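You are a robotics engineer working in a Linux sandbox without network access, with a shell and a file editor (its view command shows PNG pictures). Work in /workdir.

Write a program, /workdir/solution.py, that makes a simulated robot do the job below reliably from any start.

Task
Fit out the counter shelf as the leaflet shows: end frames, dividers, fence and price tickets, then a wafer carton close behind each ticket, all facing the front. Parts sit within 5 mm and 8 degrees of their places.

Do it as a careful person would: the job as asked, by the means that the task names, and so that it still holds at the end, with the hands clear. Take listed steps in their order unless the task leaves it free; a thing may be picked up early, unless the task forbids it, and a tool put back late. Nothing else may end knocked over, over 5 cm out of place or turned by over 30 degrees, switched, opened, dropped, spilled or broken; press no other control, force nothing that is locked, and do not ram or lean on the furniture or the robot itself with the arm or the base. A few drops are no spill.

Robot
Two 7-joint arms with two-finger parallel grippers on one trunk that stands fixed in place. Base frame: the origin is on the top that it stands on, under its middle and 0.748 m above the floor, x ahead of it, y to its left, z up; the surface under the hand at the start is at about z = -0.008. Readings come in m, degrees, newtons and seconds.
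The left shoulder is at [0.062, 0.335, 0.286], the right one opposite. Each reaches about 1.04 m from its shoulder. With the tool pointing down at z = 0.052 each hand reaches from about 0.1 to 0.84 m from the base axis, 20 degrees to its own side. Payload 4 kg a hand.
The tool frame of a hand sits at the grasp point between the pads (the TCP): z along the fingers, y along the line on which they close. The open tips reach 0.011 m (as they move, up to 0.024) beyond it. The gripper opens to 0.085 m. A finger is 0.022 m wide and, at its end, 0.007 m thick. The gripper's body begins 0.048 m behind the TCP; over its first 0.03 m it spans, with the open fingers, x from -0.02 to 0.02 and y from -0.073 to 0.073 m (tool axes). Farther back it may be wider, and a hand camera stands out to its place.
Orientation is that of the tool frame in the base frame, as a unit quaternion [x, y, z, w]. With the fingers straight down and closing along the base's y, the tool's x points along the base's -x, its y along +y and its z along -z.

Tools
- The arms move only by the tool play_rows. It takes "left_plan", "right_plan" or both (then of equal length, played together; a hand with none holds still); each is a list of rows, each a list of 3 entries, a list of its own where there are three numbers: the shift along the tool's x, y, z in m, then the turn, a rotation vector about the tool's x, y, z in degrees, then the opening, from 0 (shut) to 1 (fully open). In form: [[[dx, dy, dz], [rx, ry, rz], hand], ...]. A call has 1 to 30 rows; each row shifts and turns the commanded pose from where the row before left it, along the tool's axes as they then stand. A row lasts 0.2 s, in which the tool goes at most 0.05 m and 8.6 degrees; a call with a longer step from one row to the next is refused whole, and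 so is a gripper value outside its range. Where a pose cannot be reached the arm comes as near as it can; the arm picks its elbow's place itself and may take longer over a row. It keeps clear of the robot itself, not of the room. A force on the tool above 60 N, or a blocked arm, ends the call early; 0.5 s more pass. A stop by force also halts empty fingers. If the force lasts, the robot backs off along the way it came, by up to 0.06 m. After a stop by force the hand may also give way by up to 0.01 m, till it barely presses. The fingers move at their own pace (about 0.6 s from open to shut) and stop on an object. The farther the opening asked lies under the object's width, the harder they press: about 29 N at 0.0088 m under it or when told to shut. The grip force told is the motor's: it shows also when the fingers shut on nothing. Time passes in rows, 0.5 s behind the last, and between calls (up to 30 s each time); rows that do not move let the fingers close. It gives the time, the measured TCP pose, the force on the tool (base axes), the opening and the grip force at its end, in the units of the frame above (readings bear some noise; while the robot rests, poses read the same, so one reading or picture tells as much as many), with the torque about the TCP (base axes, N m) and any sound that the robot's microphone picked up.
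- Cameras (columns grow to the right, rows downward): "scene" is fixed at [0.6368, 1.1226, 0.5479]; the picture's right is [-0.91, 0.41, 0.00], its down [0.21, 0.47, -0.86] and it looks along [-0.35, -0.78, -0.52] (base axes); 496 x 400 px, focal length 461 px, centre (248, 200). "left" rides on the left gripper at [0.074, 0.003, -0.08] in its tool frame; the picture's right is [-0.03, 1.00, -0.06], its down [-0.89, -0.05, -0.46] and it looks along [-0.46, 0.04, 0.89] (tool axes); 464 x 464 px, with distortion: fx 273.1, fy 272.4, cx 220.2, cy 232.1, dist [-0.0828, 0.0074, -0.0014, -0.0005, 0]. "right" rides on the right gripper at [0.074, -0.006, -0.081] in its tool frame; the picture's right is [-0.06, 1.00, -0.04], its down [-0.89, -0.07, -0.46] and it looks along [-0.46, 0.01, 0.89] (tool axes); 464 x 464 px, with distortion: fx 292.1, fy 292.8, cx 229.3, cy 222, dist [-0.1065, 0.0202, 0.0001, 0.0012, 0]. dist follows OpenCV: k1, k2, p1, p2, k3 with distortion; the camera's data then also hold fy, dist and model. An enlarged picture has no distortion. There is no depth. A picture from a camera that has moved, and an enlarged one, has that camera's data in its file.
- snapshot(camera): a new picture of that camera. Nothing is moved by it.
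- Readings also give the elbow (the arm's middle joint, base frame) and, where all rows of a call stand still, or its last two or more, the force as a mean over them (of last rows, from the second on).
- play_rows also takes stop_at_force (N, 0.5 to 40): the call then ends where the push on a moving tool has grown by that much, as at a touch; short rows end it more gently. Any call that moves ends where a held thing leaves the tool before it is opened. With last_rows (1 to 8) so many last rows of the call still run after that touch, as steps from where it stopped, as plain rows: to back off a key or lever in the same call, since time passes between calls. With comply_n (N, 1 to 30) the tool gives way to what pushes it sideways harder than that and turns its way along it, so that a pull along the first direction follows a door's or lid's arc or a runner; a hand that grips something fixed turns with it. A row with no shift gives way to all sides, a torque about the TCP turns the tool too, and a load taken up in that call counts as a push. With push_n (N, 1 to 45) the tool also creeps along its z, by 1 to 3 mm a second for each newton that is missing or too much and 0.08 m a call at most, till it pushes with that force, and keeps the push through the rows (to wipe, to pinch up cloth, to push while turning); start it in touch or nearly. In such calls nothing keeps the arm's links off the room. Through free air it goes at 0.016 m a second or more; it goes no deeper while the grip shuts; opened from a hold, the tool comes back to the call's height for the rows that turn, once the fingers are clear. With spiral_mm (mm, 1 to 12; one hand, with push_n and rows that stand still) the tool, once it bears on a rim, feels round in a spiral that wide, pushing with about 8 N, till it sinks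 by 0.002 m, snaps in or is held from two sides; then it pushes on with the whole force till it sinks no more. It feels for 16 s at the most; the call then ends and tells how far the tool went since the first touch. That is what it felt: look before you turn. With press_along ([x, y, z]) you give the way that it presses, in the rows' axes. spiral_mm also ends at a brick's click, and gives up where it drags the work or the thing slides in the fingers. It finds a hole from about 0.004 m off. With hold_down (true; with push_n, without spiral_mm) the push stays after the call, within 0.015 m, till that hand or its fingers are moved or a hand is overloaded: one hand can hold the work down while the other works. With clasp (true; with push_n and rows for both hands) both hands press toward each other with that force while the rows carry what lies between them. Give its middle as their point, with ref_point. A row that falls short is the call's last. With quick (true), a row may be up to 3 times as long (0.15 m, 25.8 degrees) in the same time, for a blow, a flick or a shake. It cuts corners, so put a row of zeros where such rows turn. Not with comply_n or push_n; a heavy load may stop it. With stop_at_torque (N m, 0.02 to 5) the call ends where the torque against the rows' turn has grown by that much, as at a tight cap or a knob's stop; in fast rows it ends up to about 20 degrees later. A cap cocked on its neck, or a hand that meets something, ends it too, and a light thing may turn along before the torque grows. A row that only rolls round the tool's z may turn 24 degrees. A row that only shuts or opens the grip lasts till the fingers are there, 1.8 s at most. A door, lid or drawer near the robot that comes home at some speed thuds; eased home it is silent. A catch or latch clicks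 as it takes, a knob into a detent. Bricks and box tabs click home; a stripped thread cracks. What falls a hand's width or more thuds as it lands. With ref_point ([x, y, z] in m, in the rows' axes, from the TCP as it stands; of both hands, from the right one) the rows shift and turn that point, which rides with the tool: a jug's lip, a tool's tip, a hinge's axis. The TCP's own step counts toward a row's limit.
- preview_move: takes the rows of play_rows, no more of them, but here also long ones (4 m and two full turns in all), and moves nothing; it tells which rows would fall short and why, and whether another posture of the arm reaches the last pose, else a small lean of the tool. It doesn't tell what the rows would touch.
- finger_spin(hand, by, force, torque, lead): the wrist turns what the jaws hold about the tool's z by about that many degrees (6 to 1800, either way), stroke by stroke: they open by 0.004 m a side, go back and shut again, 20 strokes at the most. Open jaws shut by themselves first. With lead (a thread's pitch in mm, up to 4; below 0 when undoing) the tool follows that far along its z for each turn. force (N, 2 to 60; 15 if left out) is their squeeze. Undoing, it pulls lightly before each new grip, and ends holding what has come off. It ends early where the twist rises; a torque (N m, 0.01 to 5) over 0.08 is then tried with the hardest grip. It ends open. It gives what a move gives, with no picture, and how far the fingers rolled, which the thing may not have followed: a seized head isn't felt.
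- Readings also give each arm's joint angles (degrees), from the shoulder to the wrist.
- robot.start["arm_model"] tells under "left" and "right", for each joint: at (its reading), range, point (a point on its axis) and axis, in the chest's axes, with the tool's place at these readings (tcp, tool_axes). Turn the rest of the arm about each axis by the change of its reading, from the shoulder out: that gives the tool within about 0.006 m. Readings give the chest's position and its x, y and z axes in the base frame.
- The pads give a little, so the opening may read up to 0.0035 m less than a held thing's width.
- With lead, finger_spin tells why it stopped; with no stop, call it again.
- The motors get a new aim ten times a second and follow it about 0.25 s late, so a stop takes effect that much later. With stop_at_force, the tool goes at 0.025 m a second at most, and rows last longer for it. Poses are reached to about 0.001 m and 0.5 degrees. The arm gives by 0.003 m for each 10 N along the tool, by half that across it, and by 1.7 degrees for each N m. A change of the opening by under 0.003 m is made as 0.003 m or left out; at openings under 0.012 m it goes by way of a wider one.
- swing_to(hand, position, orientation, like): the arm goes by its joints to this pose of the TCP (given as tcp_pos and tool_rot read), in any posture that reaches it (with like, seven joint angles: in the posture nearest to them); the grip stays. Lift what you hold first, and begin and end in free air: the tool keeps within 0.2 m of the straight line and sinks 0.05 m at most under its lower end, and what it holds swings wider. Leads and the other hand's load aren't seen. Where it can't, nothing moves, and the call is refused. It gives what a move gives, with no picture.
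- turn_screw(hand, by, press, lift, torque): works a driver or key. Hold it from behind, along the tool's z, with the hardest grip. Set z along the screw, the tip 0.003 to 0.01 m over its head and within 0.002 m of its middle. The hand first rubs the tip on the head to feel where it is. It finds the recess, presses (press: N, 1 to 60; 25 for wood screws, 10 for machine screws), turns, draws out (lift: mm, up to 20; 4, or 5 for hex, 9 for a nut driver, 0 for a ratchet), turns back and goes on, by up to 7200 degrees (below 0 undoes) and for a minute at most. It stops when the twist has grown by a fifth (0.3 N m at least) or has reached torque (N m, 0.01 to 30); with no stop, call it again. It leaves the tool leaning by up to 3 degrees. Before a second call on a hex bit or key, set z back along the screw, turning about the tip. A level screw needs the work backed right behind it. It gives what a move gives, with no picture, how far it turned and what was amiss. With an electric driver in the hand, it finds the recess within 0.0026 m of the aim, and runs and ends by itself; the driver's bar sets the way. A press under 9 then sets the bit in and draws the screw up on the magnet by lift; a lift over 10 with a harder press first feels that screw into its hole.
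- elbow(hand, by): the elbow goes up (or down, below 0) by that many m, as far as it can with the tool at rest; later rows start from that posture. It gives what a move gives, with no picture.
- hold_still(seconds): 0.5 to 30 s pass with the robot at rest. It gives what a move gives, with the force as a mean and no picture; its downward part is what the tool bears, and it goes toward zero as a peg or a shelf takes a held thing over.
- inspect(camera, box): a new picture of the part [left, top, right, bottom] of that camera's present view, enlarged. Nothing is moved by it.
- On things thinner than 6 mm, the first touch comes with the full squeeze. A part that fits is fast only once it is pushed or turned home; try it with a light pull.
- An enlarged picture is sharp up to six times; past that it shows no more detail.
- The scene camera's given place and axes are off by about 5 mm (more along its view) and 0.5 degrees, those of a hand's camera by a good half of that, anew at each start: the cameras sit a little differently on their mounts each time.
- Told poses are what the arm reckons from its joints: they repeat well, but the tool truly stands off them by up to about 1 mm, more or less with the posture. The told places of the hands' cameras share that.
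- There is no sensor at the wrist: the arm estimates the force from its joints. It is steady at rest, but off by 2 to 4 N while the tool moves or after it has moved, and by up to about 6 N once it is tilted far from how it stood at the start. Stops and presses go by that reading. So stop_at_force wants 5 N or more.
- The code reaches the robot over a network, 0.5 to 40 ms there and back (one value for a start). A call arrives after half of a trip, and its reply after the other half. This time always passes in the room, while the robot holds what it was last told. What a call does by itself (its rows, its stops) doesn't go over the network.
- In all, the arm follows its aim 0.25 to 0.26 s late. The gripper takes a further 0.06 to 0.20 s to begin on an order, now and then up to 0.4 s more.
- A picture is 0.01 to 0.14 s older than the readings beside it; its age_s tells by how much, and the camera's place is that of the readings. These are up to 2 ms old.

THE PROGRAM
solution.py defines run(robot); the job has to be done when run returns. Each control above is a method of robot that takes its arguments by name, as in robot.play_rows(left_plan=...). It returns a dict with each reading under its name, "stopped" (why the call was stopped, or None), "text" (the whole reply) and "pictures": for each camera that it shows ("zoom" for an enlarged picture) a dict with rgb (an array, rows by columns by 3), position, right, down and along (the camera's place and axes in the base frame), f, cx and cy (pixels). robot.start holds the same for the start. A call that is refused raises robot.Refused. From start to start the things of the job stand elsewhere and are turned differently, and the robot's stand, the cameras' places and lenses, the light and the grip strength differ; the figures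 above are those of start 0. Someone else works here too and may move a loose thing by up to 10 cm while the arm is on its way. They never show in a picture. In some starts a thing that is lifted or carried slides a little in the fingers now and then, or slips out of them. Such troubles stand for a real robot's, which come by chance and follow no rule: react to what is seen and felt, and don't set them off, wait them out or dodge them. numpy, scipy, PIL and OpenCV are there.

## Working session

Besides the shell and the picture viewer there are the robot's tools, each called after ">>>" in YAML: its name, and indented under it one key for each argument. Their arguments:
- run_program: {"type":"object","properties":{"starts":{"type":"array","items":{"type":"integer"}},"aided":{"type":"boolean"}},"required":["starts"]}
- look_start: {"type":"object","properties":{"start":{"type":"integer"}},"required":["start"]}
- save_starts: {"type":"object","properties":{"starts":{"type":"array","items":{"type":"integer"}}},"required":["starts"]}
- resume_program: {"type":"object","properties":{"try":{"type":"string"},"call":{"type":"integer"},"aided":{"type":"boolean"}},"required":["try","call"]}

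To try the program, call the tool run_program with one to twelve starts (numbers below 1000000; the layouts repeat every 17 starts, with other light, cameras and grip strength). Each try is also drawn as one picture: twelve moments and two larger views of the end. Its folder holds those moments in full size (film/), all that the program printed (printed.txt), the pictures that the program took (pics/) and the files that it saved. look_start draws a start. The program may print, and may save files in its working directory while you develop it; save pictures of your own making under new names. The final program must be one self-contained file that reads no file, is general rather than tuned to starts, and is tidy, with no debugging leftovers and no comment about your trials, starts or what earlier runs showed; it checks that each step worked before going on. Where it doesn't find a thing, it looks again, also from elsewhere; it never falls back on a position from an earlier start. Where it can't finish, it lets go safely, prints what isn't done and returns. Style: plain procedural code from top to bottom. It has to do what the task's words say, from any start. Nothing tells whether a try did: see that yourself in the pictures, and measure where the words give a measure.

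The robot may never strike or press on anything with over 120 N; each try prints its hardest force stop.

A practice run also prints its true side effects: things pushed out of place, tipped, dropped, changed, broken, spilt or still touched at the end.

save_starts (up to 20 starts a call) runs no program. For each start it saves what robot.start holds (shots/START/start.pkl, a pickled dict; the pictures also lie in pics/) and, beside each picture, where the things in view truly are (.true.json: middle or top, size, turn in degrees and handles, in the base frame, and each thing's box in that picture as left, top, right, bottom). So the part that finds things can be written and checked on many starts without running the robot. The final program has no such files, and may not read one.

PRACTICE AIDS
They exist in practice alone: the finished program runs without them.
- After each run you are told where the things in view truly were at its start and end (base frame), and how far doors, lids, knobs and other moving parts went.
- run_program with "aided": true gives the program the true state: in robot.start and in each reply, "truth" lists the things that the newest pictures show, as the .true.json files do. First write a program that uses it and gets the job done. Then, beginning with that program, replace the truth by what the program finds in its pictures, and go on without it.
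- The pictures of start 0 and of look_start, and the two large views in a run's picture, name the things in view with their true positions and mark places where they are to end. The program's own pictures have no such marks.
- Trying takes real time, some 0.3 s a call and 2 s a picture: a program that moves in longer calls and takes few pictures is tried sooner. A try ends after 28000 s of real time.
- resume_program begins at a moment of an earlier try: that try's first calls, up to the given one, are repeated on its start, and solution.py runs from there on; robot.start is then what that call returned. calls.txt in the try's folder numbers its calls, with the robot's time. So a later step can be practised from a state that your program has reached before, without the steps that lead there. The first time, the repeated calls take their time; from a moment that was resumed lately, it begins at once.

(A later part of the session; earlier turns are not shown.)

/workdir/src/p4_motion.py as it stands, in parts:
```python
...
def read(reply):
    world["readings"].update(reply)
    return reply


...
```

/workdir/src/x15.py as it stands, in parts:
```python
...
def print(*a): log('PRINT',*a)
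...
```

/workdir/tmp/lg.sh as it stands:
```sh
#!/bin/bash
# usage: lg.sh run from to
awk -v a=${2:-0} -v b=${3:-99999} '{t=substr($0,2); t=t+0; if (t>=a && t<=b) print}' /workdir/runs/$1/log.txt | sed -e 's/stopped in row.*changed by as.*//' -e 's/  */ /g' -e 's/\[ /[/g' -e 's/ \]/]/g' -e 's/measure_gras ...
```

>>> run_program:
  starts: [3036,3037,3038,3039,3040,3041,3042,3043,3044,3045,3046,3047]

```text
start 3036: the program ran to its end; ended at 1148 s after 792 calls; force stops 0; side effects: none; picture: runs/037_start3036/film.png
truly, at the start (base frame, m): counter shelf middle [0.369, 0.299, 0.066], turned -132.0 degrees; wire fence middle [0.604, 0.561, 0.023], turned -42.0 degrees; tall end frame middle [0.63, 0.409, 0.044], turned -132.0 degrees; tall end frame middle [0.586, 0.448, 0.044], turned -132.0 degrees; low wire divider middle [0.539, 0.489, 0.025], turned -132.0 degrees; low wire divider middle [0.495, 0.528, 0.025], turned -132.0 degrees; low wire divider middle [0.451, 0.567, 0.025], turned -132.0 degrees; red price ticket middle [0.027, 0.199, 0.019], turned 39.0 degrees; raspberry wafer carton middle [0.134, 0.065, 0.055], turned 39.0 degrees; yellow price ticket middle [0.124, 0.22, 0.019], turned -141.0 degrees; honey wafer carton middle [0.203, 0.12, 0.055], turned 39.0 degrees; green price ticket middle [0.096, 0.254, 0.019], turned -142.0 degrees; pandan wafer carton middle [0.095, 0.115, 0.055], turned -141.0 degrees; purple price ticket middle [0.055, 0.165, 0.019], turned -141.0 degrees; taro wafer carton middle [0.163, 0.17, 0.055], turned -141.0 degrees; counter shelf leaflet middle [0.51, 0.004, 0.123], turned -153.0 degrees
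truly, at the end (base frame, m): counter shelf middle [0.369, 0.299, 0.066], turned -132.0 degrees; wire fence middle [0.328, 0.336, 0.049], turned 48.0 degrees; tall end frame middle [0.483, 0.4, 0.07], turned 138.0 degrees; tall end frame middle [0.282, 0.174, 0.07], turned 138.0 degrees; low wire divider middle [0.382, 0.287, 0.05], turned 138.0 degrees; low wire divider middle [0.434, 0.345, 0.05], turned 138.0 degrees; low wire divider middle [0.331, 0.23, 0.05], turned 139.0 degrees; red price ticket middle [0.383, 0.441, 0.023], turned -132.0 degrees; raspberry wafer carton middle [0.425, 0.403, 0.081], turned -132.0 degrees; yellow price ticket middle [0.332, 0.383, 0.023], turned -132.0 degrees; honey wafer carton middle [0.373, 0.347, 0.081], turned -131.0 degrees; green price ticket middle [0.281, 0.326, 0.023], turned -132.0 degrees; pandan wafer carton middle [0.323, 0.29, 0.081], turned -131.0 degrees; purple price ticket middle [0.23, 0.269, 0.023], turned -132.0 degrees; taro wafer carton middle [0.271, 0.233, 0.081], turned -131.0 degrees; counter shelf leaflet middle [0.51, 0.004, 0.123], turned -153.0 degrees
The red ticket: the right hand did not arrive (stopped in row 14 (right hand): the arm was blocked (upper arm on something outside); the commanded pose is now the measured one).
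The shelf is fitted out.

start 3037: the program ran to its end; ended at 1112 s after 770 calls; force stops 0; side effects: none; picture: runs/037_start3037/film.png
truly, at the start (base frame, m): counter shelf middle [0.313, 0.338, 0.066], turned -123.0 degrees; wire fence middle [0.503, 0.63, 0.026], turned -36.0 degrees; tall end frame middle [0.542, 0.488, 0.046], turned -126.0 degrees; tall end frame middle [0.496, 0.521, 0.046], turned -126.0 degrees; low wire divider middle [0.448, 0.555, 0.027], turned -126.0 degrees; low wire divider middle [0.402, 0.588, 0.027], turned -126.0 degrees; low wire divider middle [0.357, 0.621, 0.027], turned -126.0 degrees; red price ticket middle [0.065, 0.206, 0.021], turned 52.0 degrees; raspberry wafer carton middle [0.194, 0.105, 0.056], turned 52.0 degrees; yellow price ticket middle [0.098, 0.18, 0.021], turned 52.0 degrees; honey wafer carton middle [0.142, 0.039, 0.056], turned 52.0 degrees; green price ticket middle [0.013, 0.14, 0.021], turned -128.0 degrees; pandan wafer carton middle [0.146, 0.143, 0.056], turned 52.0 degrees; purple price ticket middle [0.046, 0.114, 0.021], turned 52.0 degrees; taro wafer carton middle [0.094, 0.076, 0.056], turned 52.0 degrees; drilled block middle [0.463, 0.574, 0.003], turned -126.0 degrees
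truly, at the end (base frame, m): counter shelf middle [0.313, 0.338, 0.066], turned -123.0 degrees; wire fence middle [0.269, 0.366, 0.05], turned 57.0 degrees; tall end frame middle [0.408, 0.454, 0.07], turned 147.0 degrees; tall end frame middle [0.249, 0.208, 0.07], turned 147.0 degrees; low wire divider middle [0.366, 0.39, 0.051], turned 147.0 degrees; low wire divider middle [0.288, 0.267, 0.051], turned 147.0 degrees; low wire divider middle [0.327, 0.328, 0.051], turned 147.0 degrees; red price ticket middle [0.305, 0.474, 0.025], turned -123.0 degrees; raspberry wafer carton middle [0.349, 0.444, 0.081], turned -123.0 degrees; yellow price ticket middle [0.265, 0.411, 0.025], turned -123.0 degrees; honey wafer carton middle [0.31, 0.383, 0.081], turned -122.0 degrees; green price ticket middle [0.225, 0.352, 0.025], turned -123.0 degrees; pandan wafer carton middle [0.27, 0.323, 0.081], turned -123.0 degrees; purple price ticket middle [0.186, 0.289, 0.025], turned -123.0 degrees; taro wafer carton middle [0.23, 0.262, 0.081], turned -122.0 degrees; counter shelf leaflet middle [0.518, 0.051, 0.127], turned -114.0 degrees
The shelf is fitted out.

start 3038: the program ran to its end; ended at 1099 s after 748 calls; force stops 0; side effects: none; picture: runs/037_start3038/film.png
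truly, at the start (base frame, m): counter shelf middle [0.374, 0.317, 0.063], turned -144.0 degrees; wire fence middle [0.66, 0.546, 0.022], turned -53.0 degrees; tall end frame middle [0.655, 0.397, 0.042], turned -143.0 degrees; tall end frame middle [0.621, 0.443, 0.042], turned -143.0 degrees; low wire divider middle [0.584, 0.491, 0.023], turned -143.0 degrees; low wire divider middle [0.55, 0.536, 0.023], turned -143.0 degrees; low wire divider middle [0.516, 0.582, 0.023], turned -143.0 degrees; red price ticket middle [0.064, 0.161, 0.017], turned 38.0 degrees; raspberry wafer carton middle [0.14, 0.064, 0.053], turned 38.0 degrees; yellow price ticket middle [0.131, 0.214, 0.017], turned -142.0 degrees; honey wafer carton middle [0.169, 0.165, 0.053], turned 38.0 degrees; pandan wafer carton middle [0.102, 0.113, 0.053], turned -142.0 degrees; taro wafer carton middle [0.207, 0.117, 0.053], turned -142.0 degrees; drilled block middle [0.604, 0.504, -0.001], turned -143.0 degrees; counter shelf leaflet middle [0.631, 0.053, 0.123], turned -154.0 degrees; delivery insert middle [0.127, 0.15, -0.001], turned -142.0 degrees
truly, at the end (base frame, m): counter shelf middle [0.374, 0.317, 0.063], turned -144.0 degrees; wire fence middle [0.342, 0.361, 0.046], turned 36.0 degrees; tall end frame middle [0.506, 0.391, 0.067], turned 126.0 degrees; tall end frame middle [0.267, 0.218, 0.067], turned 126.0 degrees; low wire divider middle [0.443, 0.346, 0.048], turned 126.0 degrees; low wire divider middle [0.384, 0.303, 0.048], turned 126.0 degrees; low wire divider middle [0.324, 0.26, 0.048], turned 126.0 degrees; red price ticket middle [0.416, 0.448, 0.021], turned -144.0 degrees; raspberry wafer carton middle [0.447, 0.404, 0.078], turned -144.0 degrees; yellow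 price ticket middle [0.356, 0.405, 0.021], turned -144.0 degrees; honey wafer carton middle [0.388, 0.362, 0.078], turned -144.0 degrees; green price ticket middle [0.297, 0.362, 0.021], turned -144.0 degrees; pandan wafer carton middle [0.327, 0.318, 0.078], turned -144.0 degrees; purple price ticket middle [0.237, 0.319, 0.021], turned -144.0 degrees; taro wafer carton middle [0.268, 0.277, 0.078], turned -145.0 degrees
The shelf is fitted out.

start 3039: the program ran to its end; ended at 1149 s after 789 calls; force stops 0; side effects: none; picture: runs/037_start3039/film.png
truly, at the start (base frame, m): counter shelf middle [0.401, 0.351, 0.07], turned -140.0 degrees; wire fence middle [0.68, 0.581, 0.03], turned -46.0 degrees; tall end frame middle [0.694, 0.436, 0.05], turned -136.0 degrees; tall end frame middle [0.655, 0.476, 0.05], turned -136.0 degrees; low wire divider middle [0.614, 0.518, 0.031], turned -136.0 degrees; low wire divider middle [0.575, 0.558, 0.031], turned -136.0 degrees; low wire divider middle [0.536, 0.598, 0.031], turned -136.0 degrees; red price ticket middle [0.165, 0.246, 0.026], turned -135.0 degrees; raspberry wafer carton middle [0.15, 0.144, 0.06], turned -135.0 degrees; yellow price ticket middle [0.077, 0.216, 0.026], turned 46.0 degrees; honey wafer carton middle [0.251, 0.161, 0.06], turned 44.0 degrees; green price ticket middle [0.136, 0.275, 0.026], turned 45.0 degrees; pandan wafer carton middle [0.193, 0.102, 0.06], turned 45.0 degrees; purple price ticket middle [0.107, 0.187, 0.026], turned -135.0 degrees; taro wafer carton middle [0.208, 0.204, 0.06], turned 47.0 degrees; counter shelf leaflet middle [0.618, 0.094, 0.131], turned -135.0 degrees
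truly, at the end (base frame, m): counter shelf middle [0.401, 0.351, 0.07], turned -140.0 degrees; wire fence middle [0.367, 0.392, 0.054], turned -140.0 degrees; tall end frame middle [0.301, 0.244, 0.074], turned 130.0 degrees; tall end frame middle [0.522, 0.432, 0.074], turned 130.0 degrees; low wire divider middle [0.358, 0.293, 0.055], turned 130.0 degrees; low wire divider middle [0.467, 0.386, 0.055], turned 130.0 degrees; low wire divider middle [0.412, 0.339, 0.055], turned 130.0 degrees; red price ticket middle [0.432, 0.482, 0.029], turned -139.0 degrees; raspberry wafer carton middle [0.466, 0.442, 0.084], turned -139.0 degrees; yellow price ticket middle [0.378, 0.436, 0.029], turned -139.0 degrees; honey wafer carton middle [0.411, 0.396, 0.084], turned -140.0 degrees; green price ticket middle [0.323, 0.389, 0.029], turned -140.0 degrees; pandan wafer carton middle [0.357, 0.348, 0.084], turned -140.0 degrees; purple price ticket middle [0.267, 0.342, 0.029], turned -140.0 degrees; taro wafer carton middle [0.302, 0.3, 0.084], turned -140.0 degrees
The shelf is fitted out.

start 3040: the program ran to its end; ended at 1408 s after 1002 calls; force stops 0; side effects: none; picture: runs/037_start3040/film.png
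truly, at the start (base frame, m): counter shelf middle [0.395, 0.342, 0.071], turned -135.0 degrees; wire fence middle [0.643, 0.612, 0.03], turned -43.0 degrees; tall end frame middle [0.664, 0.465, 0.05], turned -133.0 degrees; tall end frame middle [0.622, 0.503, 0.05], turned -133.0 degrees; low wire divider middle [0.579, 0.544, 0.032], turned -133.0 degrees; low wire divider middle [0.537, 0.583, 0.032], turned -133.0 degrees; low wire divider middle [0.496, 0.621, 0.032], turned -133.0 degrees; red price ticket middle [0.141, 0.266, 0.026], turned 40.0 degrees; raspberry wafer carton middle [0.142, 0.132, 0.061], turned 40.0 degrees; yellow price ticket middle [0.168, 0.234, 0.026], turned -140.0 degrees; honey wafer carton middle [0.182, 0.085, 0.061], turned 40.0 degrees; green price ticket middle [0.103, 0.179, 0.026], turned 39.0 degrees; pandan wafer carton middle [0.207, 0.187, 0.061], turned 40.0 degrees; purple price ticket middle [0.076, 0.212, 0.026], turned -140.0 degrees; taro wafer carton middle [0.246, 0.14, 0.061], turned -141.0 degrees; counter shelf leaflet middle [0.596, 0.025, 0.131], turned -131.0 degrees
truly, at the end (base frame, m): counter shelf middle [0.395, 0.342, 0.071], turned -135.0 degrees; wire fence middle [0.357, 0.379, 0.055], turned 45.0 degrees; tall end frame middle [0.306, 0.228, 0.075], turned -45.0 degrees; tall end frame middle [0.512, 0.437, 0.075], turned 135.0 degrees; low wire divider middle [0.355, 0.278, 0.056], turned 135.0 degrees; low wire divider middle [0.407, 0.33, 0.056], turned 135.0 degrees; low wire divider middle [0.458, 0.382, 0.056], turned 135.0 degrees; red price ticket middle [0.415, 0.478, 0.03], turned -135.0 degrees; raspberry wafer carton middle [0.452, 0.441, 0.086], turned -134.0 degrees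; yellow price ticket middle [0.363, 0.425, 0.03], turned -135.0 degrees; honey wafer carton middle [0.401, 0.388, 0.086], turned -134.0 degrees; green price ticket middle [0.311, 0.372, 0.03], turned -135.0 degrees; pandan wafer carton middle [0.349, 0.336, 0.086], turned -134.0 degrees; purple price ticket middle [0.26, 0.32, 0.03], turned -135.0 degrees; taro wafer carton middle [0.298, 0.283, 0.086], turned -135.0 degrees; counter shelf leaflet middle [0.596, 0.025, 0.131], turned -131.0 degrees
The end frame: the left hand did not arrive (stopped in row 5 (left hand): the held thing left the tool; the commanded pose is now the measured one).
The end frame slipped out of the fingers.
The end frame: the right hand did not arrive (stopped in row 2 (left hand): the held thing left the tool; the commanded pose is now the measured one).
The end frame slipped out of the fingers.
The end frame: the right hand did not arrive (out of reach).
The shelf is fitted out.

start 3041: the program ran to its end; ended at 1160 s after 850 calls; force stops 0; side effects: none; picture: runs/037_start3041/film.png
truly, at the start (base frame, m): counter shelf middle [0.314, 0.343, 0.074], turned -133.0 degrees; wire fence middle [0.61, 0.575, 0.03], turned -54.0 degrees; tall end frame middle [0.602, 0.416, 0.052], turned -144.0 degrees; tall end frame middle [0.567, 0.464, 0.052], turned -144.0 degrees; low wire divider middle [0.529, 0.515, 0.032], turned -144.0 degrees; low wire divider middle [0.493, 0.564, 0.032], turned -144.0 degrees; low wire divider middle [0.457, 0.613, 0.032], turned -144.0 degrees; red price ticket middle [0.011, 0.153, 0.026], turned 50.0 degrees; raspberry wafer carton middle [0.206, 0.11, 0.064], turned 50.0 degrees; yellow price ticket middle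 [0.046, 0.124, 0.026], turned 50.0 degrees; honey wafer carton middle [0.155, 0.152, 0.064], turned 50.0 degrees; green price ticket middle [0.105, 0.194, 0.026], turned -130.0 degrees; pandan wafer carton middle [0.148, 0.039, 0.064], turned 50.0 degrees; purple price ticket middle [0.07, 0.223, 0.026], turned -130.0 degrees; taro wafer carton middle [0.097, 0.081, 0.064], turned 50.0 degrees; counter shelf leaflet middle [0.551, 0.045, 0.129], turned -138.0 degrees
truly, at the end (base frame, m): counter shelf middle [0.314, 0.343, 0.074], turned -133.0 degrees; wire fence middle [0.273, 0.381, 0.056], turned 47.0 degrees; tall end frame middle [0.437, 0.449, 0.078], turned 137.0 degrees; tall end frame middle [0.219, 0.214, 0.078], turned 137.0 degrees; low wire divider middle [0.38, 0.388, 0.058], turned 137.0 degrees; low wire divider middle [0.273, 0.272, 0.058], turned 137.0 degrees; low wire divider middle [0.327, 0.331, 0.058], turned 137.0 degrees; red price ticket middle [0.331, 0.489, 0.03], turned -133.0 degrees; raspberry wafer carton middle [0.374, 0.449, 0.09], turned -133.0 degrees; yellow price ticket middle [0.277, 0.431, 0.03], turned -133.0 degrees; honey wafer carton middle [0.319, 0.392, 0.09], turned -133.0 degrees; green price ticket middle [0.223, 0.374, 0.03], turned -133.0 degrees; pandan wafer carton middle [0.266, 0.333, 0.09], turned -133.0 degrees; purple price ticket middle [0.169, 0.314, 0.03], turned -133.0 degrees; taro wafer carton middle [0.211, 0.275, 0.09], turned -133.0 degrees; counter shelf leaflet middle [0.551, 0.045, 0.129], turned -138.0 degrees
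The shelf is fitted out.

start 3042: the program ran to its end; ended at 1179 s after 842 calls; force stops 0; side effects: none; picture: runs/037_start3042/film.png
truly, at the start (base frame, m): counter shelf middle [0.296, 0.336, 0.077], turned -136.0 degrees; wire fence middle [0.596, 0.578, 0.033], turned -39.0 degrees; tall end frame middle [0.63, 0.421, 0.055], turned -129.0 degrees; tall end frame middle [0.582, 0.46, 0.055], turned -129.0 degrees; low wire divider middle [0.532, 0.501, 0.034], turned -129.0 degrees; low wire divider middle [0.484, 0.539, 0.034], turned -129.0 degrees; low wire divider middle [0.437, 0.578, 0.034], turned -129.0 degrees; red price ticket middle [0.061, 0.211, 0.028], turned 48.0 degrees; raspberry wafer carton middle [0.084, 0.068, 0.066], turned 49.0 degrees; yellow price ticket middle [0.096, 0.181, 0.028], turned -132.0 degrees; honey wafer carton middle [0.145, 0.137, 0.066], turned 47.0 degrees; pandan wafer carton middle [0.134, 0.024, 0.066], turned -132.0 degrees; purple price ticket middle [0.035, 0.112, 0.028], turned -132.0 degrees; taro wafer carton middle [0.195, 0.093, 0.066], turned 48.0 degrees; counter shelf leaflet middle [0.583, 0.092, 0.131], turned -132.0 degrees; drilled block middle [0.549, 0.52, 0.008], turned -129.0 degrees
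truly, at the end (base frame, m): counter shelf middle [0.296, 0.336, 0.077], turned -136.0 degrees; wire fence middle [0.256, 0.377, 0.059], turned 44.0 degrees; tall end frame middle [0.194, 0.21, 0.081], turned 134.0 degrees; tall end frame middle [0.422, 0.433, 0.081], turned 134.0 degrees; low wire divider middle [0.252, 0.266, 0.061], turned 134.0 degrees; low wire divider middle [0.365, 0.377, 0.061], turned 134.0 degrees; low wire divider middle [0.309, 0.322, 0.061], turned 134.0 degrees; red price ticket middle [0.32, 0.482, 0.032], turned -135.0 degrees; raspberry wafer carton middle [0.362, 0.442, 0.093], turned -136.0 degrees; yellow price ticket middle [0.264, 0.427, 0.032], turned -136.0 degrees; honey wafer carton middle [0.305, 0.385, 0.093], turned -136.0 degrees; green price ticket middle [0.207, 0.371, 0.032], turned -136.0 degrees; pandan wafer carton middle [0.247, 0.33, 0.093], turned -135.0 degrees; purple price ticket middle [0.15, 0.316, 0.032], turned -135.0 degrees; taro wafer carton middle [0.189, 0.275, 0.093], turned -135.0 degrees; counter shelf leaflet middle [0.583, 0.092, 0.131], turned -132.0 degrees
The shelf is fitted out.

start 3043: the program ran to its end; ended at 1166 s after 799 calls; force stops 0; side effects: none; picture: runs/037_start3043/film.png
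truly, at the start (base frame, m): counter shelf middle [0.319, 0.304, 0.066], turned -134.0 degrees; wire fence middle [0.542, 0.602, 0.024], turned -40.0 degrees; tall end frame middle [0.57, 0.453, 0.045], turned -130.0 degrees; tall end frame middle [0.526, 0.49, 0.045], turned -130.0 degrees; low wire divider middle [0.48, 0.53, 0.026], turned -130.0 degrees; low wire divider middle [0.435, 0.568, 0.026], turned -130.0 degrees; low wire divider middle [0.391, 0.605, 0.026], turned -130.0 degrees; raspberry wafer carton middle [0.073, 0.087, 0.056], turned 48.0 degrees; honey wafer carton middle [0.119, 0.045, 0.056], turned 48.0 degrees; pandan wafer carton middle [0.178, 0.109, 0.056], turned -132.0 degrees; taro wafer carton middle [0.131, 0.151, 0.056], turned -133.0 degrees; drilled block middle [0.496, 0.548, 0.001], turned -130.0 degrees; counter shelf leaflet middle [0.561, 0.068, 0.125], turned -147.0 degrees
truly, at the end (base frame, m): counter shelf middle [0.384, 0.256, 0.066], turned -141.0 degrees; wire fence middle [0.349, 0.299, 0.05], turned 39.0 degrees; tall end frame middle [0.278, 0.146, 0.07], turned 129.0 degrees; tall end frame middle [0.509, 0.336, 0.07], turned 129.0 degrees; low wire divider middle [0.453, 0.29, 0.051], turned 129.0 degrees; low wire divider middle [0.338, 0.196, 0.051], turned 129.0 degrees; low wire divider middle [0.395, 0.243, 0.051], turned 129.0 degrees; red price ticket middle [0.419, 0.392, 0.024], turned -141.0 degrees; raspberry wafer carton middle [0.453, 0.35, 0.081], turned -141.0 degrees; yellow price ticket middle [0.361, 0.344, 0.024], turned -141.0 degrees; honey wafer carton middle [0.395, 0.302, 0.081], turned -141.0 degrees; green price ticket middle [0.302, 0.296, 0.024], turned -141.0 degrees;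 pandan wafer carton middle [0.336, 0.255, 0.081], turned -140.0 degrees; purple price ticket middle [0.244, 0.249, 0.024], turned -141.0 degrees; taro wafer carton middle [0.279, 0.207, 0.081], turned -141.0 degrees; counter shelf leaflet middle [0.561, 0.068, 0.125], turned -147.0 degrees
Held up: the right camera does not see the shelf where it was.
The shelf is fitted out.

start 3044: the program ran to its end; ended at 1107 s after 758 calls; force stops 0; side effects: none; picture: runs/037_start3044/film.png
truly, at the start (base frame, m): counter shelf middle [0.35, 0.327, 0.082], turned -131.0 degrees; wire fence middle [0.589, 0.628, 0.035], turned -36.0 degrees; tall end frame middle [0.632, 0.466, 0.058], turned -126.0 degrees; tall end frame middle [0.58, 0.504, 0.058], turned -126.0 degrees; low wire divider middle [0.526, 0.544, 0.037], turned -126.0 degrees; low wire divider middle [0.474, 0.582, 0.037], turned -126.0 degrees; low wire divider middle [0.423, 0.62, 0.037], turned -126.0 degrees; red price ticket middle [0.085, 0.228, 0.031], turned 50.0 degrees; raspberry wafer carton middle [0.165, 0.034, 0.071], turned -130.0 degrees; yellow price ticket middle [0.059, 0.124, 0.031], turned 50.0 degrees; honey wafer carton middle [0.112, 0.079, 0.071], turned -130.0 degrees; green price ticket middle [0.121, 0.197, 0.031], turned 50.0 degrees; pandan wafer carton middle [0.174, 0.152, 0.071], turned 50.0 degrees; purple price ticket middle [0.022, 0.155, 0.031], turned 50.0 degrees; taro wafer carton middle [0.227, 0.107, 0.071], turned 50.0 degrees; counter shelf leaflet middle [0.561, 0.061, 0.132], turned -139.0 degrees
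truly, at the end (base frame, m): counter shelf middle [0.35, 0.327, 0.082], turned -131.0 degrees; wire fence middle [0.306, 0.366, 0.063], turned 49.0 degrees; tall end frame middle [0.256, 0.191, 0.086], turned 139.0 degrees; tall end frame middle [0.474, 0.439, 0.086], turned 139.0 degrees; low wire divider middle [0.418, 0.375, 0.065], turned -41.0 degrees; low wire divider middle [0.31, 0.252, 0.065], turned 139.0 degrees; low wire divider middle [0.364, 0.314, 0.065], turned 139.0 degrees; red price ticket middle [0.364, 0.481, 0.035], turned -131.0 degrees; raspberry wafer carton middle [0.409, 0.441, 0.098], turned -131.0 degrees; yellow price ticket middle [0.309, 0.419, 0.035], turned -131.0 degrees; honey wafer carton middle [0.354, 0.378, 0.098], turned -131.0 degrees; green price ticket middle [0.254, 0.356, 0.035], turned -131.0 degrees; pandan wafer carton middle [0.299, 0.316, 0.098], turned -131.0 degrees; purple price ticket middle [0.199, 0.294, 0.035], turned -132.0 degrees; taro wafer carton middle [0.244, 0.254, 0.098], turned -132.0 degrees; counter shelf leaflet middle [0.561, 0.061, 0.132], turned -139.0 degrees
The shelf is fitted out.

start 3045: the program ran to its end; ended at 1109 s after 748 calls; force stops 0; side effects: none; picture: runs/037_start3045/film.png
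truly, at the start (base frame, m): counter shelf middle [0.389, 0.354, 0.069], turned -136.0 degrees; wire fence middle [0.575, 0.656, 0.028], turned -29.0 degrees; tall end frame middle [0.63, 0.518, 0.048], turned -119.0 degrees; tall end frame middle [0.581, 0.545, 0.048], turned -119.0 degrees; low wire divider middle [0.528, 0.574, 0.03], turned -119.0 degrees; low wire divider middle [0.479, 0.602, 0.03], turned -119.0 degrees; low wire divider middle [0.429, 0.629, 0.03], turned -119.0 degrees; red price ticket middle [0.077, 0.147, 0.024], turned -132.0 degrees; raspberry wafer carton middle [0.122, 0.105, 0.059], turned -132.0 degrees; yellow price ticket middle [0.134, 0.209, 0.024], turned 48.0 degrees; honey wafer carton middle [0.167, 0.064, 0.059], turned 48.0 degrees; green price ticket middle [0.102, 0.238, 0.024], turned 48.0 degrees; pandan wafer carton middle [0.225, 0.127, 0.059], turned -132.0 degrees; taro wafer carton middle [0.179, 0.168, 0.059], turned 48.0 degrees; counter shelf leaflet middle [0.581, 0.077, 0.129], turned -118.0 degrees; drilled block middle [0.541, 0.595, 0.005], turned -119.0 degrees
truly, at the end (base frame, m): counter shelf middle [0.389, 0.354, 0.069], turned -136.0 degrees; wire fence middle [0.352, 0.392, 0.053], turned 45.0 degrees; tall end frame middle [0.508, 0.447, 0.073], turned 134.0 degrees; tall end frame middle [0.298, 0.24, 0.073], turned 134.0 degrees; low wire divider middle [0.455, 0.394, 0.054], turned 134.0 degrees; low wire divider middle [0.401, 0.342, 0.054], turned 134.0 degrees; low wire divider middle [0.349, 0.29, 0.054], turned 134.0 degrees; red price ticket middle [0.411, 0.489, 0.028], turned -136.0 degrees; raspberry wafer carton middle [0.449, 0.451, 0.084], turned -136.0 degrees; yellow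 price ticket middle [0.359, 0.438, 0.028], turned -136.0 degrees; honey wafer carton middle [0.397, 0.4, 0.084], turned -136.0 degrees; green price ticket middle [0.306, 0.386, 0.028], turned -136.0 degrees; pandan wafer carton middle [0.344, 0.349, 0.084], turned -136.0 degrees; purple price ticket middle [0.253, 0.335, 0.028], turned -135.0 degrees; taro wafer carton middle [0.291, 0.296, 0.084], turned -135.0 degrees; counter shelf leaflet middle [0.581, 0.077, 0.129], turned -118.0 degrees
The shelf is fitted out.

start 3046: the program ran to its end; ended at 1076 s after 760 calls; force stops 0; side effects: none; picture: runs/037_start3046/film.png
truly, at the start (base frame, m): counter shelf middle [0.342, 0.341, 0.07], turned -122.0 degrees; wire fence middle [0.581, 0.63, 0.026], turned -25.0 degrees; tall end frame middle [0.651, 0.489, 0.048], turned -115.0 degrees; tall end frame middle [0.596, 0.514, 0.048], turned -115.0 degrees; low wire divider middle [0.538, 0.54, 0.028], turned -115.0 degrees; low wire divider middle [0.483, 0.565, 0.028], turned -115.0 degrees; low wire divider middle [0.429, 0.591, 0.028], turned -115.0 degrees; red price ticket middle [0.038, 0.166, 0.022], turned 47.0 degrees; raspberry wafer carton middle [0.167, 0.046, 0.059], turned 47.0 degrees; yellow price ticket middle [0.132, 0.201, 0.022], turned 47.0 degrees; honey wafer carton middle [0.228, 0.113, 0.059], turned 47.0 degrees; green price ticket middle [0.071, 0.135, 0.022], turned -133.0 degrees; pandan wafer carton middle [0.18, 0.157, 0.059], turned -133.0 degrees; purple price ticket middle [0.099, 0.232, 0.022], turned -133.0 degrees; taro wafer carton middle [0.119, 0.091, 0.059], turned 47.0 degrees; counter shelf leaflet middle [0.61, 0.113, 0.125],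 turned -119.0 degrees
truly, at the end (base frame, m): counter shelf middle [0.342, 0.341, 0.07], turned -122.0 degrees; wire fence middle [0.293, 0.371, 0.052], turned 58.0 degrees; tall end frame middle [0.439, 0.462, 0.074], turned 148.0 degrees; tall end frame middle [0.276, 0.2, 0.074], turned 148.0 degrees; low wire divider middle [0.316, 0.265, 0.054], turned 148.0 degrees; low wire divider middle [0.399, 0.398, 0.054], turned 148.0 degrees; low wire divider middle [0.357, 0.331, 0.054], turned 148.0 degrees; red price ticket middle [0.331, 0.486, 0.026], turned -122.0 degrees; raspberry wafer carton middle [0.38, 0.457, 0.085], turned -122.0 degrees; yellow price ticket middle [0.29, 0.419, 0.026], turned -122.0 degrees; honey wafer carton middle [0.337, 0.392, 0.085], turned -122.0 degrees; green price ticket middle [0.248, 0.353, 0.026], turned -122.0 degrees; pandan wafer carton middle [0.296, 0.324, 0.085], turned -122.0 degrees; purple price ticket middle [0.207, 0.286, 0.026], turned -122.0 degrees; taro wafer carton middle [0.254, 0.257, 0.085], turned -122.0 degrees
The shelf is fitted out.

start 3047: the program ran to its end; ended at 1140 s after 820 calls; force stops 0; side effects: none; picture: runs/037_start3047/film.png
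truly, at the start (base frame, m): counter shelf middle [0.397, 0.38, 0.072], turned -153.0 degrees; wire fence middle [0.661, 0.638, 0.029], turned -62.0 degrees; tall end frame middle [0.632, 0.485, 0.05], turned -152.0 degrees; tall end frame middle [0.604, 0.537, 0.05], turned -152.0 degrees; low wire divider middle [0.574, 0.593, 0.03], turned -152.0 degrees; low wire divider middle [0.546, 0.645, 0.03], turned -152.0 degrees; low wire divider middle [0.518, 0.697, 0.03], turned -152.0 degrees; red price ticket middle [0.072, 0.228, 0.024], turned 42.0 degrees; raspberry wafer carton middle [0.144, 0.147, 0.061], turned 42.0 degrees; yellow price ticket middle [0.102, 0.195, 0.024], turned 42.0 degrees; honey wafer carton middle [0.254, 0.158, 0.061], turned 42.0 degrees; green price ticket middle [0.139, 0.287, 0.024], turned 42.0 degrees; pandan wafer carton middle [0.187, 0.099, 0.061], turned 42.0 degrees; purple price ticket middle [0.168, 0.254, 0.024], turned 42.0 degrees; taro wafer carton middle [0.211, 0.206, 0.061], turned 40.0 degrees; drilled block middle [0.596, 0.603, 0.004], turned -152.0 degrees
truly, at the end (base frame, m): counter shelf middle [0.397, 0.38, 0.072], turned -153.0 degrees; wire fence middle [0.372, 0.43, 0.054], turned 27.0 degrees; tall end frame middle [0.544, 0.435, 0.075], turned -63.0 degrees; tall end frame middle [0.264, 0.294, 0.075], turned 117.0 degrees; low wire divider middle [0.475, 0.4, 0.056], turned 117.0 degrees; low wire divider middle [0.337, 0.33, 0.056], turned 117.0 degrees; low wire divider middle [0.405, 0.364, 0.056], turned 117.0 degrees; red price ticket middle [0.461, 0.509, 0.028], turned -153.0 degrees; raspberry wafer carton middle [0.486, 0.459, 0.087], turned -153.0 degrees; yellow price ticket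 middle [0.392, 0.473, 0.028], turned -153.0 degrees; honey wafer carton middle [0.419, 0.424, 0.087], turned -153.0 degrees; green price ticket middle [0.324, 0.438, 0.028], turned -153.0 degrees; pandan wafer carton middle [0.349, 0.388, 0.087], turned -153.0 degrees; purple price ticket middle [0.255, 0.404, 0.028], turned -153.0 degrees; taro wafer carton middle [0.28, 0.355, 0.087], turned -153.0 degrees
The shelf is fitted out.
```

```bash
cd /workdir; grep -h "closed in" runs/037*/log.txt | awk '{print $(NF-4)}' | sort | uniq -c | tr '\n' ' '; echo; grep -h "closed in" runs/037*/log.txt | awk '{print $NF}' | sort -n | sed -n '1p;2p;$p' | tr '\n' ' '; t=$(grep "PRINT.*blocked" runs/037_start3036/log.txt | sed 's/^\[\([0-9.]*\).*/\1/'); echo $t; bash tmp/lg.sh 037_start3036 $(python3 -c "print($t-60)") $(python3 -c "print($t+30)") | cut -c1-150;  awk -v a=$(python3 -c "print($t-55)") -v b=$(python3 -c "print($t+12)") '{t=substr($0,2)+0; if (t>=a && t<=b) print}' runs/037_start3036/moves.txt | grep "\] r \|SWING right" | sed -e 's/ miss \[[^]]*\]//' -e 's/ w 0.*F/ F/' -e 's/, / /g' -e 's/\(\.[0-9][0-9]\)[0-9]/\1/g' | cut -c1-330; grep -l "upper arm" runs/0[23]*/log.txt | tr '\n' ' '
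```

```text
      8 0.6,      40 0.8,      24 1.0, 
0.9 1.1 3.5 629.9
[582.3 v112] fit take m 1.00 s 1.00 [-0. 0. -0.6] [0.2 0.1 -0.1] 
[590.1 v112] took right [38. -10. 1.] depth 0.017 w 0.0029/0.0029 20.3
[590.1 v112] set_down green ticket right [38. -53. 8.]
[604.7 v113] fit mg m 0.96 s 0.65 [-0.9 -0.3 -0.3] [-0.6 0.3 0.1] 
[604.7 v115] drift [0, 3] None
[611.9 v116] fit mg m 0.86 s 0.26 [-0.2 0. -1.] [0. 1. -0.] 
[611.9 v118] drift [0, 2] None
[615.9 v120] fit fs:set_down m 0.88 s 0.84 [-0.5 -0.3 -1.5] [-0.8 -0.2 -0.1] 
[615.9 v120] take red ticket 
[628.4 v120] ELBOW right [0.3702, -0.287, 0.567] [0.2769, -0.3008, 0.645] [1.3 0.4 0.1] None
[629.9 v120] stop right park short [8.8 -124.1 70.1] F [0.4, 0.2, -4.0] stopped in row 14 (right hand): the arm was blocked (upper arm on some
[629.9 v120] PRINT The red ticket: the right hand did not arrive (stopped in row 14 (right hand): the arm was blocked (upper arm on something outside)
[629.9 v120] examine red ticket 
[633.7 v120] ELBOW right [0.2169, -0.404, 0.669] [0.1029, -0.3431, 0.7039] [0.1 -0.1 -0.1] None
[653.6 v123] fit examine m 0.88 s 0.83 [-0.7 2.9 0.2] [0.6 0.3 -0.3] 
[653.6 v123] fit fs:examine m 0.88 s 0.83 [0. -0.1 -0.3] [0.3 -0.3 -0.] 
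[653.6 v123] take red ticket 
[579.3 v111] r [[0.22 0.26 0.09 48.26 -0.16 -0.19] [0.22 0.26 0.09 48.26 -0.16 -0.19]] q [66.0 55.2 -19.0 61.5 17.4 65.8 -36.1] model (-26 56) F [0.7 -0.6 -4.2] None []
[581.3 v111] r [[0.22 0.26 0.13 48.26 -0.16 -0.19] [0.14 0.17 0.13 37.61 -9.81 1.74] [0.14 0.17 0.10 37.61 -9.81 1.74]] q [76.1 36.1 -11.9 98.9 21.1 39.3 -63.3] model (-54 40) F [-0.7 0.4 -1.4] None []
[585.9 v112] r [[0.15 0.18 0.04 37.54 -9.93 1.53]] q [77.3 42.3 -9.2 99.3 23.1 32.5 -65.0] model (-56 35) F [0.5 -0.3 -0.2] None []
[587.3 v112] r [[0.15 0.18 0.05 37.75 -10.06 1.77] [0.15 0.18 0.05 37.75 -10.06 1.77]] q [77.6 42.4 -9.2 98.8 23.1 33.5 -65.0] model (-56 35) F [1.5 0.4 0.1] None []
[588.0 v112] r [[0.15 0.18 0.05 37.81 -9.87 1.22]] q [77.6 42.4 -9.2 98.8 23.1 33.5 -65.0] model (-56 35) F [1.7 0.5 0.1] None []
[590.1 v112] r [[0.15 0.18 0.07 37.81 -9.87 1.22]] q [76.7 39.7 -10.5 97.7 21.8 37.2 -63.5] model (-54 38) F [1.0 -0.2 -1.2] None []
[598.2 v112] r [[0.15 0.18 0.13 37.70 -9.87 1.23] [0.27 0.32 0.13 48.30 -10.0 -0.0] [0.27 0.32 0.10 48.30 -10.0 -0.0]] q [67.0 56.6 -15.5 55.2 19.6 61.0 -35.0] model (-27 44) F [-1.1 0.7 -4.7] None []
[608.8 v115] r [[0.27 0.32 0.10 48.21 -9.72 -0.57]] q [52.8 73.5 -75.3 51.8 76.3 84.1 -54.3] model (-27 188) F [-0.7 0.6 -2.3] None []
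[611.9 v115] r [[0.27 0.32 0.05 48.21 -9.72 -0.57]] q [52.2 76.7 -72.2 54.6 77.2 79.0 -56.3] model (-28 193) F [1.4 -0.5 -1.1] None []
[613.4 v118] r [[0.27 0.32 0.05 48.38 -9.58 -0.78] [0.27 0.32 0.05 48.38 -9.58 -0.78]] q [52.2 76.6 -72.1 54.7 77.2 78.9 -56.8] model (-29 193) F [0.3 -1.0 -1.2] None []
[615.9 v118] r [[0.27 0.32 0.09 48.02 -9.69 -0.80]] q [52.0 73.7 -74.0 54.9 76.0 82.0 -56.7] model (-28 194) F [1.8 0.3 -0.6] None []
[629.9 v120] r [[0.27 0.32 0.13 48.02 -9.69 -0.80] [0.3 -0.1 0.37 45.0 -0.0 -0.0] [0.3 -0.1 0.37 45.0 -0.0 -0.0]] q [10.2 32.1 -76.6 90.3 34.1 80.2 -42.9] model (-11 179) F [0.4 0.2 -4.0] stopped in row 14 (right hand): the arm was blocked (upper arm on something outside); the  []
[635.9 v120] r [[0.29 0.02 0.3 46.40 -3.65 -0.19] [0.3 -0.1 0.37 45.0 -0.0 -0.0] [0.3 -0.1 0.37 45.0 -0.0 -0.0]] q [-6.1 6.7 -55.4 90.9 5.4 85.4 -4.3] model (2 39) F [-0.6 0.3 -2.8] None []
[638.9] SWING right [-6.1 6.7 -55.4 90.9 5.4 85.4 -4.3] [32.5 3.1 -12.1 91.9 1.0 85.2 0.2] None
[640.4 v120] r [[0.3 -0.1 0.37 44.92 0.13 -0.31] [0.3 -0.1 0.37 44.92 0.13 -0.31]] q [32.2 3.2 -12.0 91.8 0.6 85.3 0.6] model (1 10) F [-0.9 -1.4 -3.6] None []
runs/025_start107/log.txt runs/028_start213/log.txt runs/030_start2010/log.txt runs/030_start2013/log.txt runs/037_start3036/log.txt 
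```

```bash
cd /workdir; cat > tmp/q10.py <<'E'
import glob,re,numpy as np
R=[];T=[]
for d in sorted(glob.glob('/workdir/runs/03[0-9]_*')):
    try: M=open(d+'/moves.txt').read().split('\n')
    except Exception: continue
    prev=None
    for m in M:
        if 'SWING right' in m: prev=(10,0.18); continue
        g=re.match(r'\[ *([\d.]+) v\d+\] (\w) (\[\[.*\]\]) miss.* q (\[[^]]*\]) model (None|\([^)]*\))',m)
        if not g: continue
        dev=eval(g[5]); dev=dev[1] if dev else 999
        if g[2]=='l': T.append(dev); continue
        q=np.radians(eval(g[4])); e=np.array([0.06,-0.33])+0.4208*np.sin(q[1])*np.array([np.cos(q[0]),np.sin(q[0])])
        w=0.46-(e[0]-e[1])*0.7071
        P=eval(g[3])
        if prev and len(P)>2: R.append((prev[0],prev[1],dev,w,'upper arm' in m))
        prev=(dev,w)
R=np.array(R); print(len(R),'left dev>100',np.mean(np.array(T)>100))
for a,b in((0,40),(40,60),(60,80),(80,100),(100,130),(130,170),(170,400),(900,1000)):
    s=R[(R[:,0]>=a)&(R[:,0]<b)]
    if len(s): print(a,b,len(s),'wall gap at end min/1%/10%',np.percentile(s[:,3],[0,1,10]).round(3),'blocked',int(s[:,4].sum()))
print(R[R[:,4]>0].round(2))
E
python3 tmp/q10.py; grep -h ELBOW runs/03[1-7]*/log.txt | cut -c1-130 | head -20
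```

```text
4651 left dev>100 0.132548055142062
0 40 3315 wall gap at end min/1%/10% [0.058 0.085 0.178] blocked 0
40 60 562 wall gap at end min/1%/10% [0.058 0.079 0.177] blocked 2
60 80 359 wall gap at end min/1%/10% [0.065 0.101 0.161] blocked 0
80 100 220 wall gap at end min/1%/10% [0.058 0.083 0.148] blocked 0
100 130 110 wall gap at end min/1%/10% [0.059 0.071 0.142] blocked 0
130 170 48 wall gap at end min/1%/10% [0.078 0.079 0.131] blocked 0
170 400 25 wall gap at end min/1%/10% [0.046 0.049 0.137] blocked 1
900 1000 12 wall gap at end min/1%/10% [0.233 0.236 0.263] blocked 0
[[4.30e+01 2.40e-01 8.00e+01 1.10e-01 1.00e+00]
 [4.60e+01 1.30e-01 9.50e+01 8.00e-02 1.00e+00]
 [1.94e+02 2.30e-01 1.79e+02 6.00e-02 1.00e+00]]
[982.0 v171]    ELBOW right [0.3709, -0.2099, 0.542] [0.3381, -0.171, 0.559] [-0.2  0.   0.4] None
[1157.0 v153]    ELBOW right [0.374, -0.249, 0.5542] [0.273, -0.209, 0.628] [0.1 0.  0.7] None
[1382.1 v168]    ELBOW right [0.327, -0.2701, 0.6048] [0.2939, -0.2319, 0.621] [-0.2  0.4  0.3] None
[2015.1 v226]    ELBOW right [0.3551, -0.2512, 0.575] [0.262, -0.1679, 0.6179] [-0.5  0.3 -0.5] None
[1124.4 v168]    ELBOW right [0.3671, -0.2251, 0.5541] [0.311, -0.181, 0.5891] [-0.3 -0.1 -0.3] None
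[1587.4 v226]    ELBOW right [0.3607, -0.2471, 0.568] [0.3131, -0.1971, 0.5951] [-0.2 -0.2 -0.1] None
[573.6 v97]    ELBOW right [0.243, -0.3451, 0.6651] [0.1672, -0.2801, 0.6901] [-0.5 -0.1 -0.2] None
[1072.6 v168]    ELBOW right [0.366, -0.323, 0.575] [0.2922, -0.2811, 0.6341] [ 0.1 -0.1  0.2] None
[1098.0 v169]    ELBOW right [0.373, -0.264, 0.5589] [0.268, -0.2211, 0.6351] [-0.2 -0.1  0.3] None
[450.0 v65]    ELBOW right [0.4067, -0.1918, 0.481] [0.376, -0.1619, 0.5068] [-0.1  0.   0.2] None
[1114.6 v188]    ELBOW right [0.3488, -0.272, 0.5871] [0.237, -0.1971, 0.643] [ 0.1  0.2 -0.3] None
[831.3 v145]    ELBOW right [0.3929, -0.192, 0.5041] [0.3478, -0.1519, 0.536] [-0.4  0.4  0.1] None
[628.4 v120]    ELBOW right [0.3702, -0.287, 0.567] [0.2769, -0.3008, 0.645] [1.3 0.4 0.1] None
[633.7 v120]    ELBOW right [0.2169, -0.404, 0.669] [0.1029, -0.3431, 0.7039] [ 0.1 -0.1 -0.1] None
[524.1 v99]    ELBOW right [0.2762, -0.3199, 0.6471] [0.2132, -0.263, 0.672] [-0.3  0.1 -0.4] None
[610.1 v120]    ELBOW right [0.3252, -0.403, 0.6049] [0.1909, -0.3929, 0.681] [-0.3  0.  -0.2] None
```

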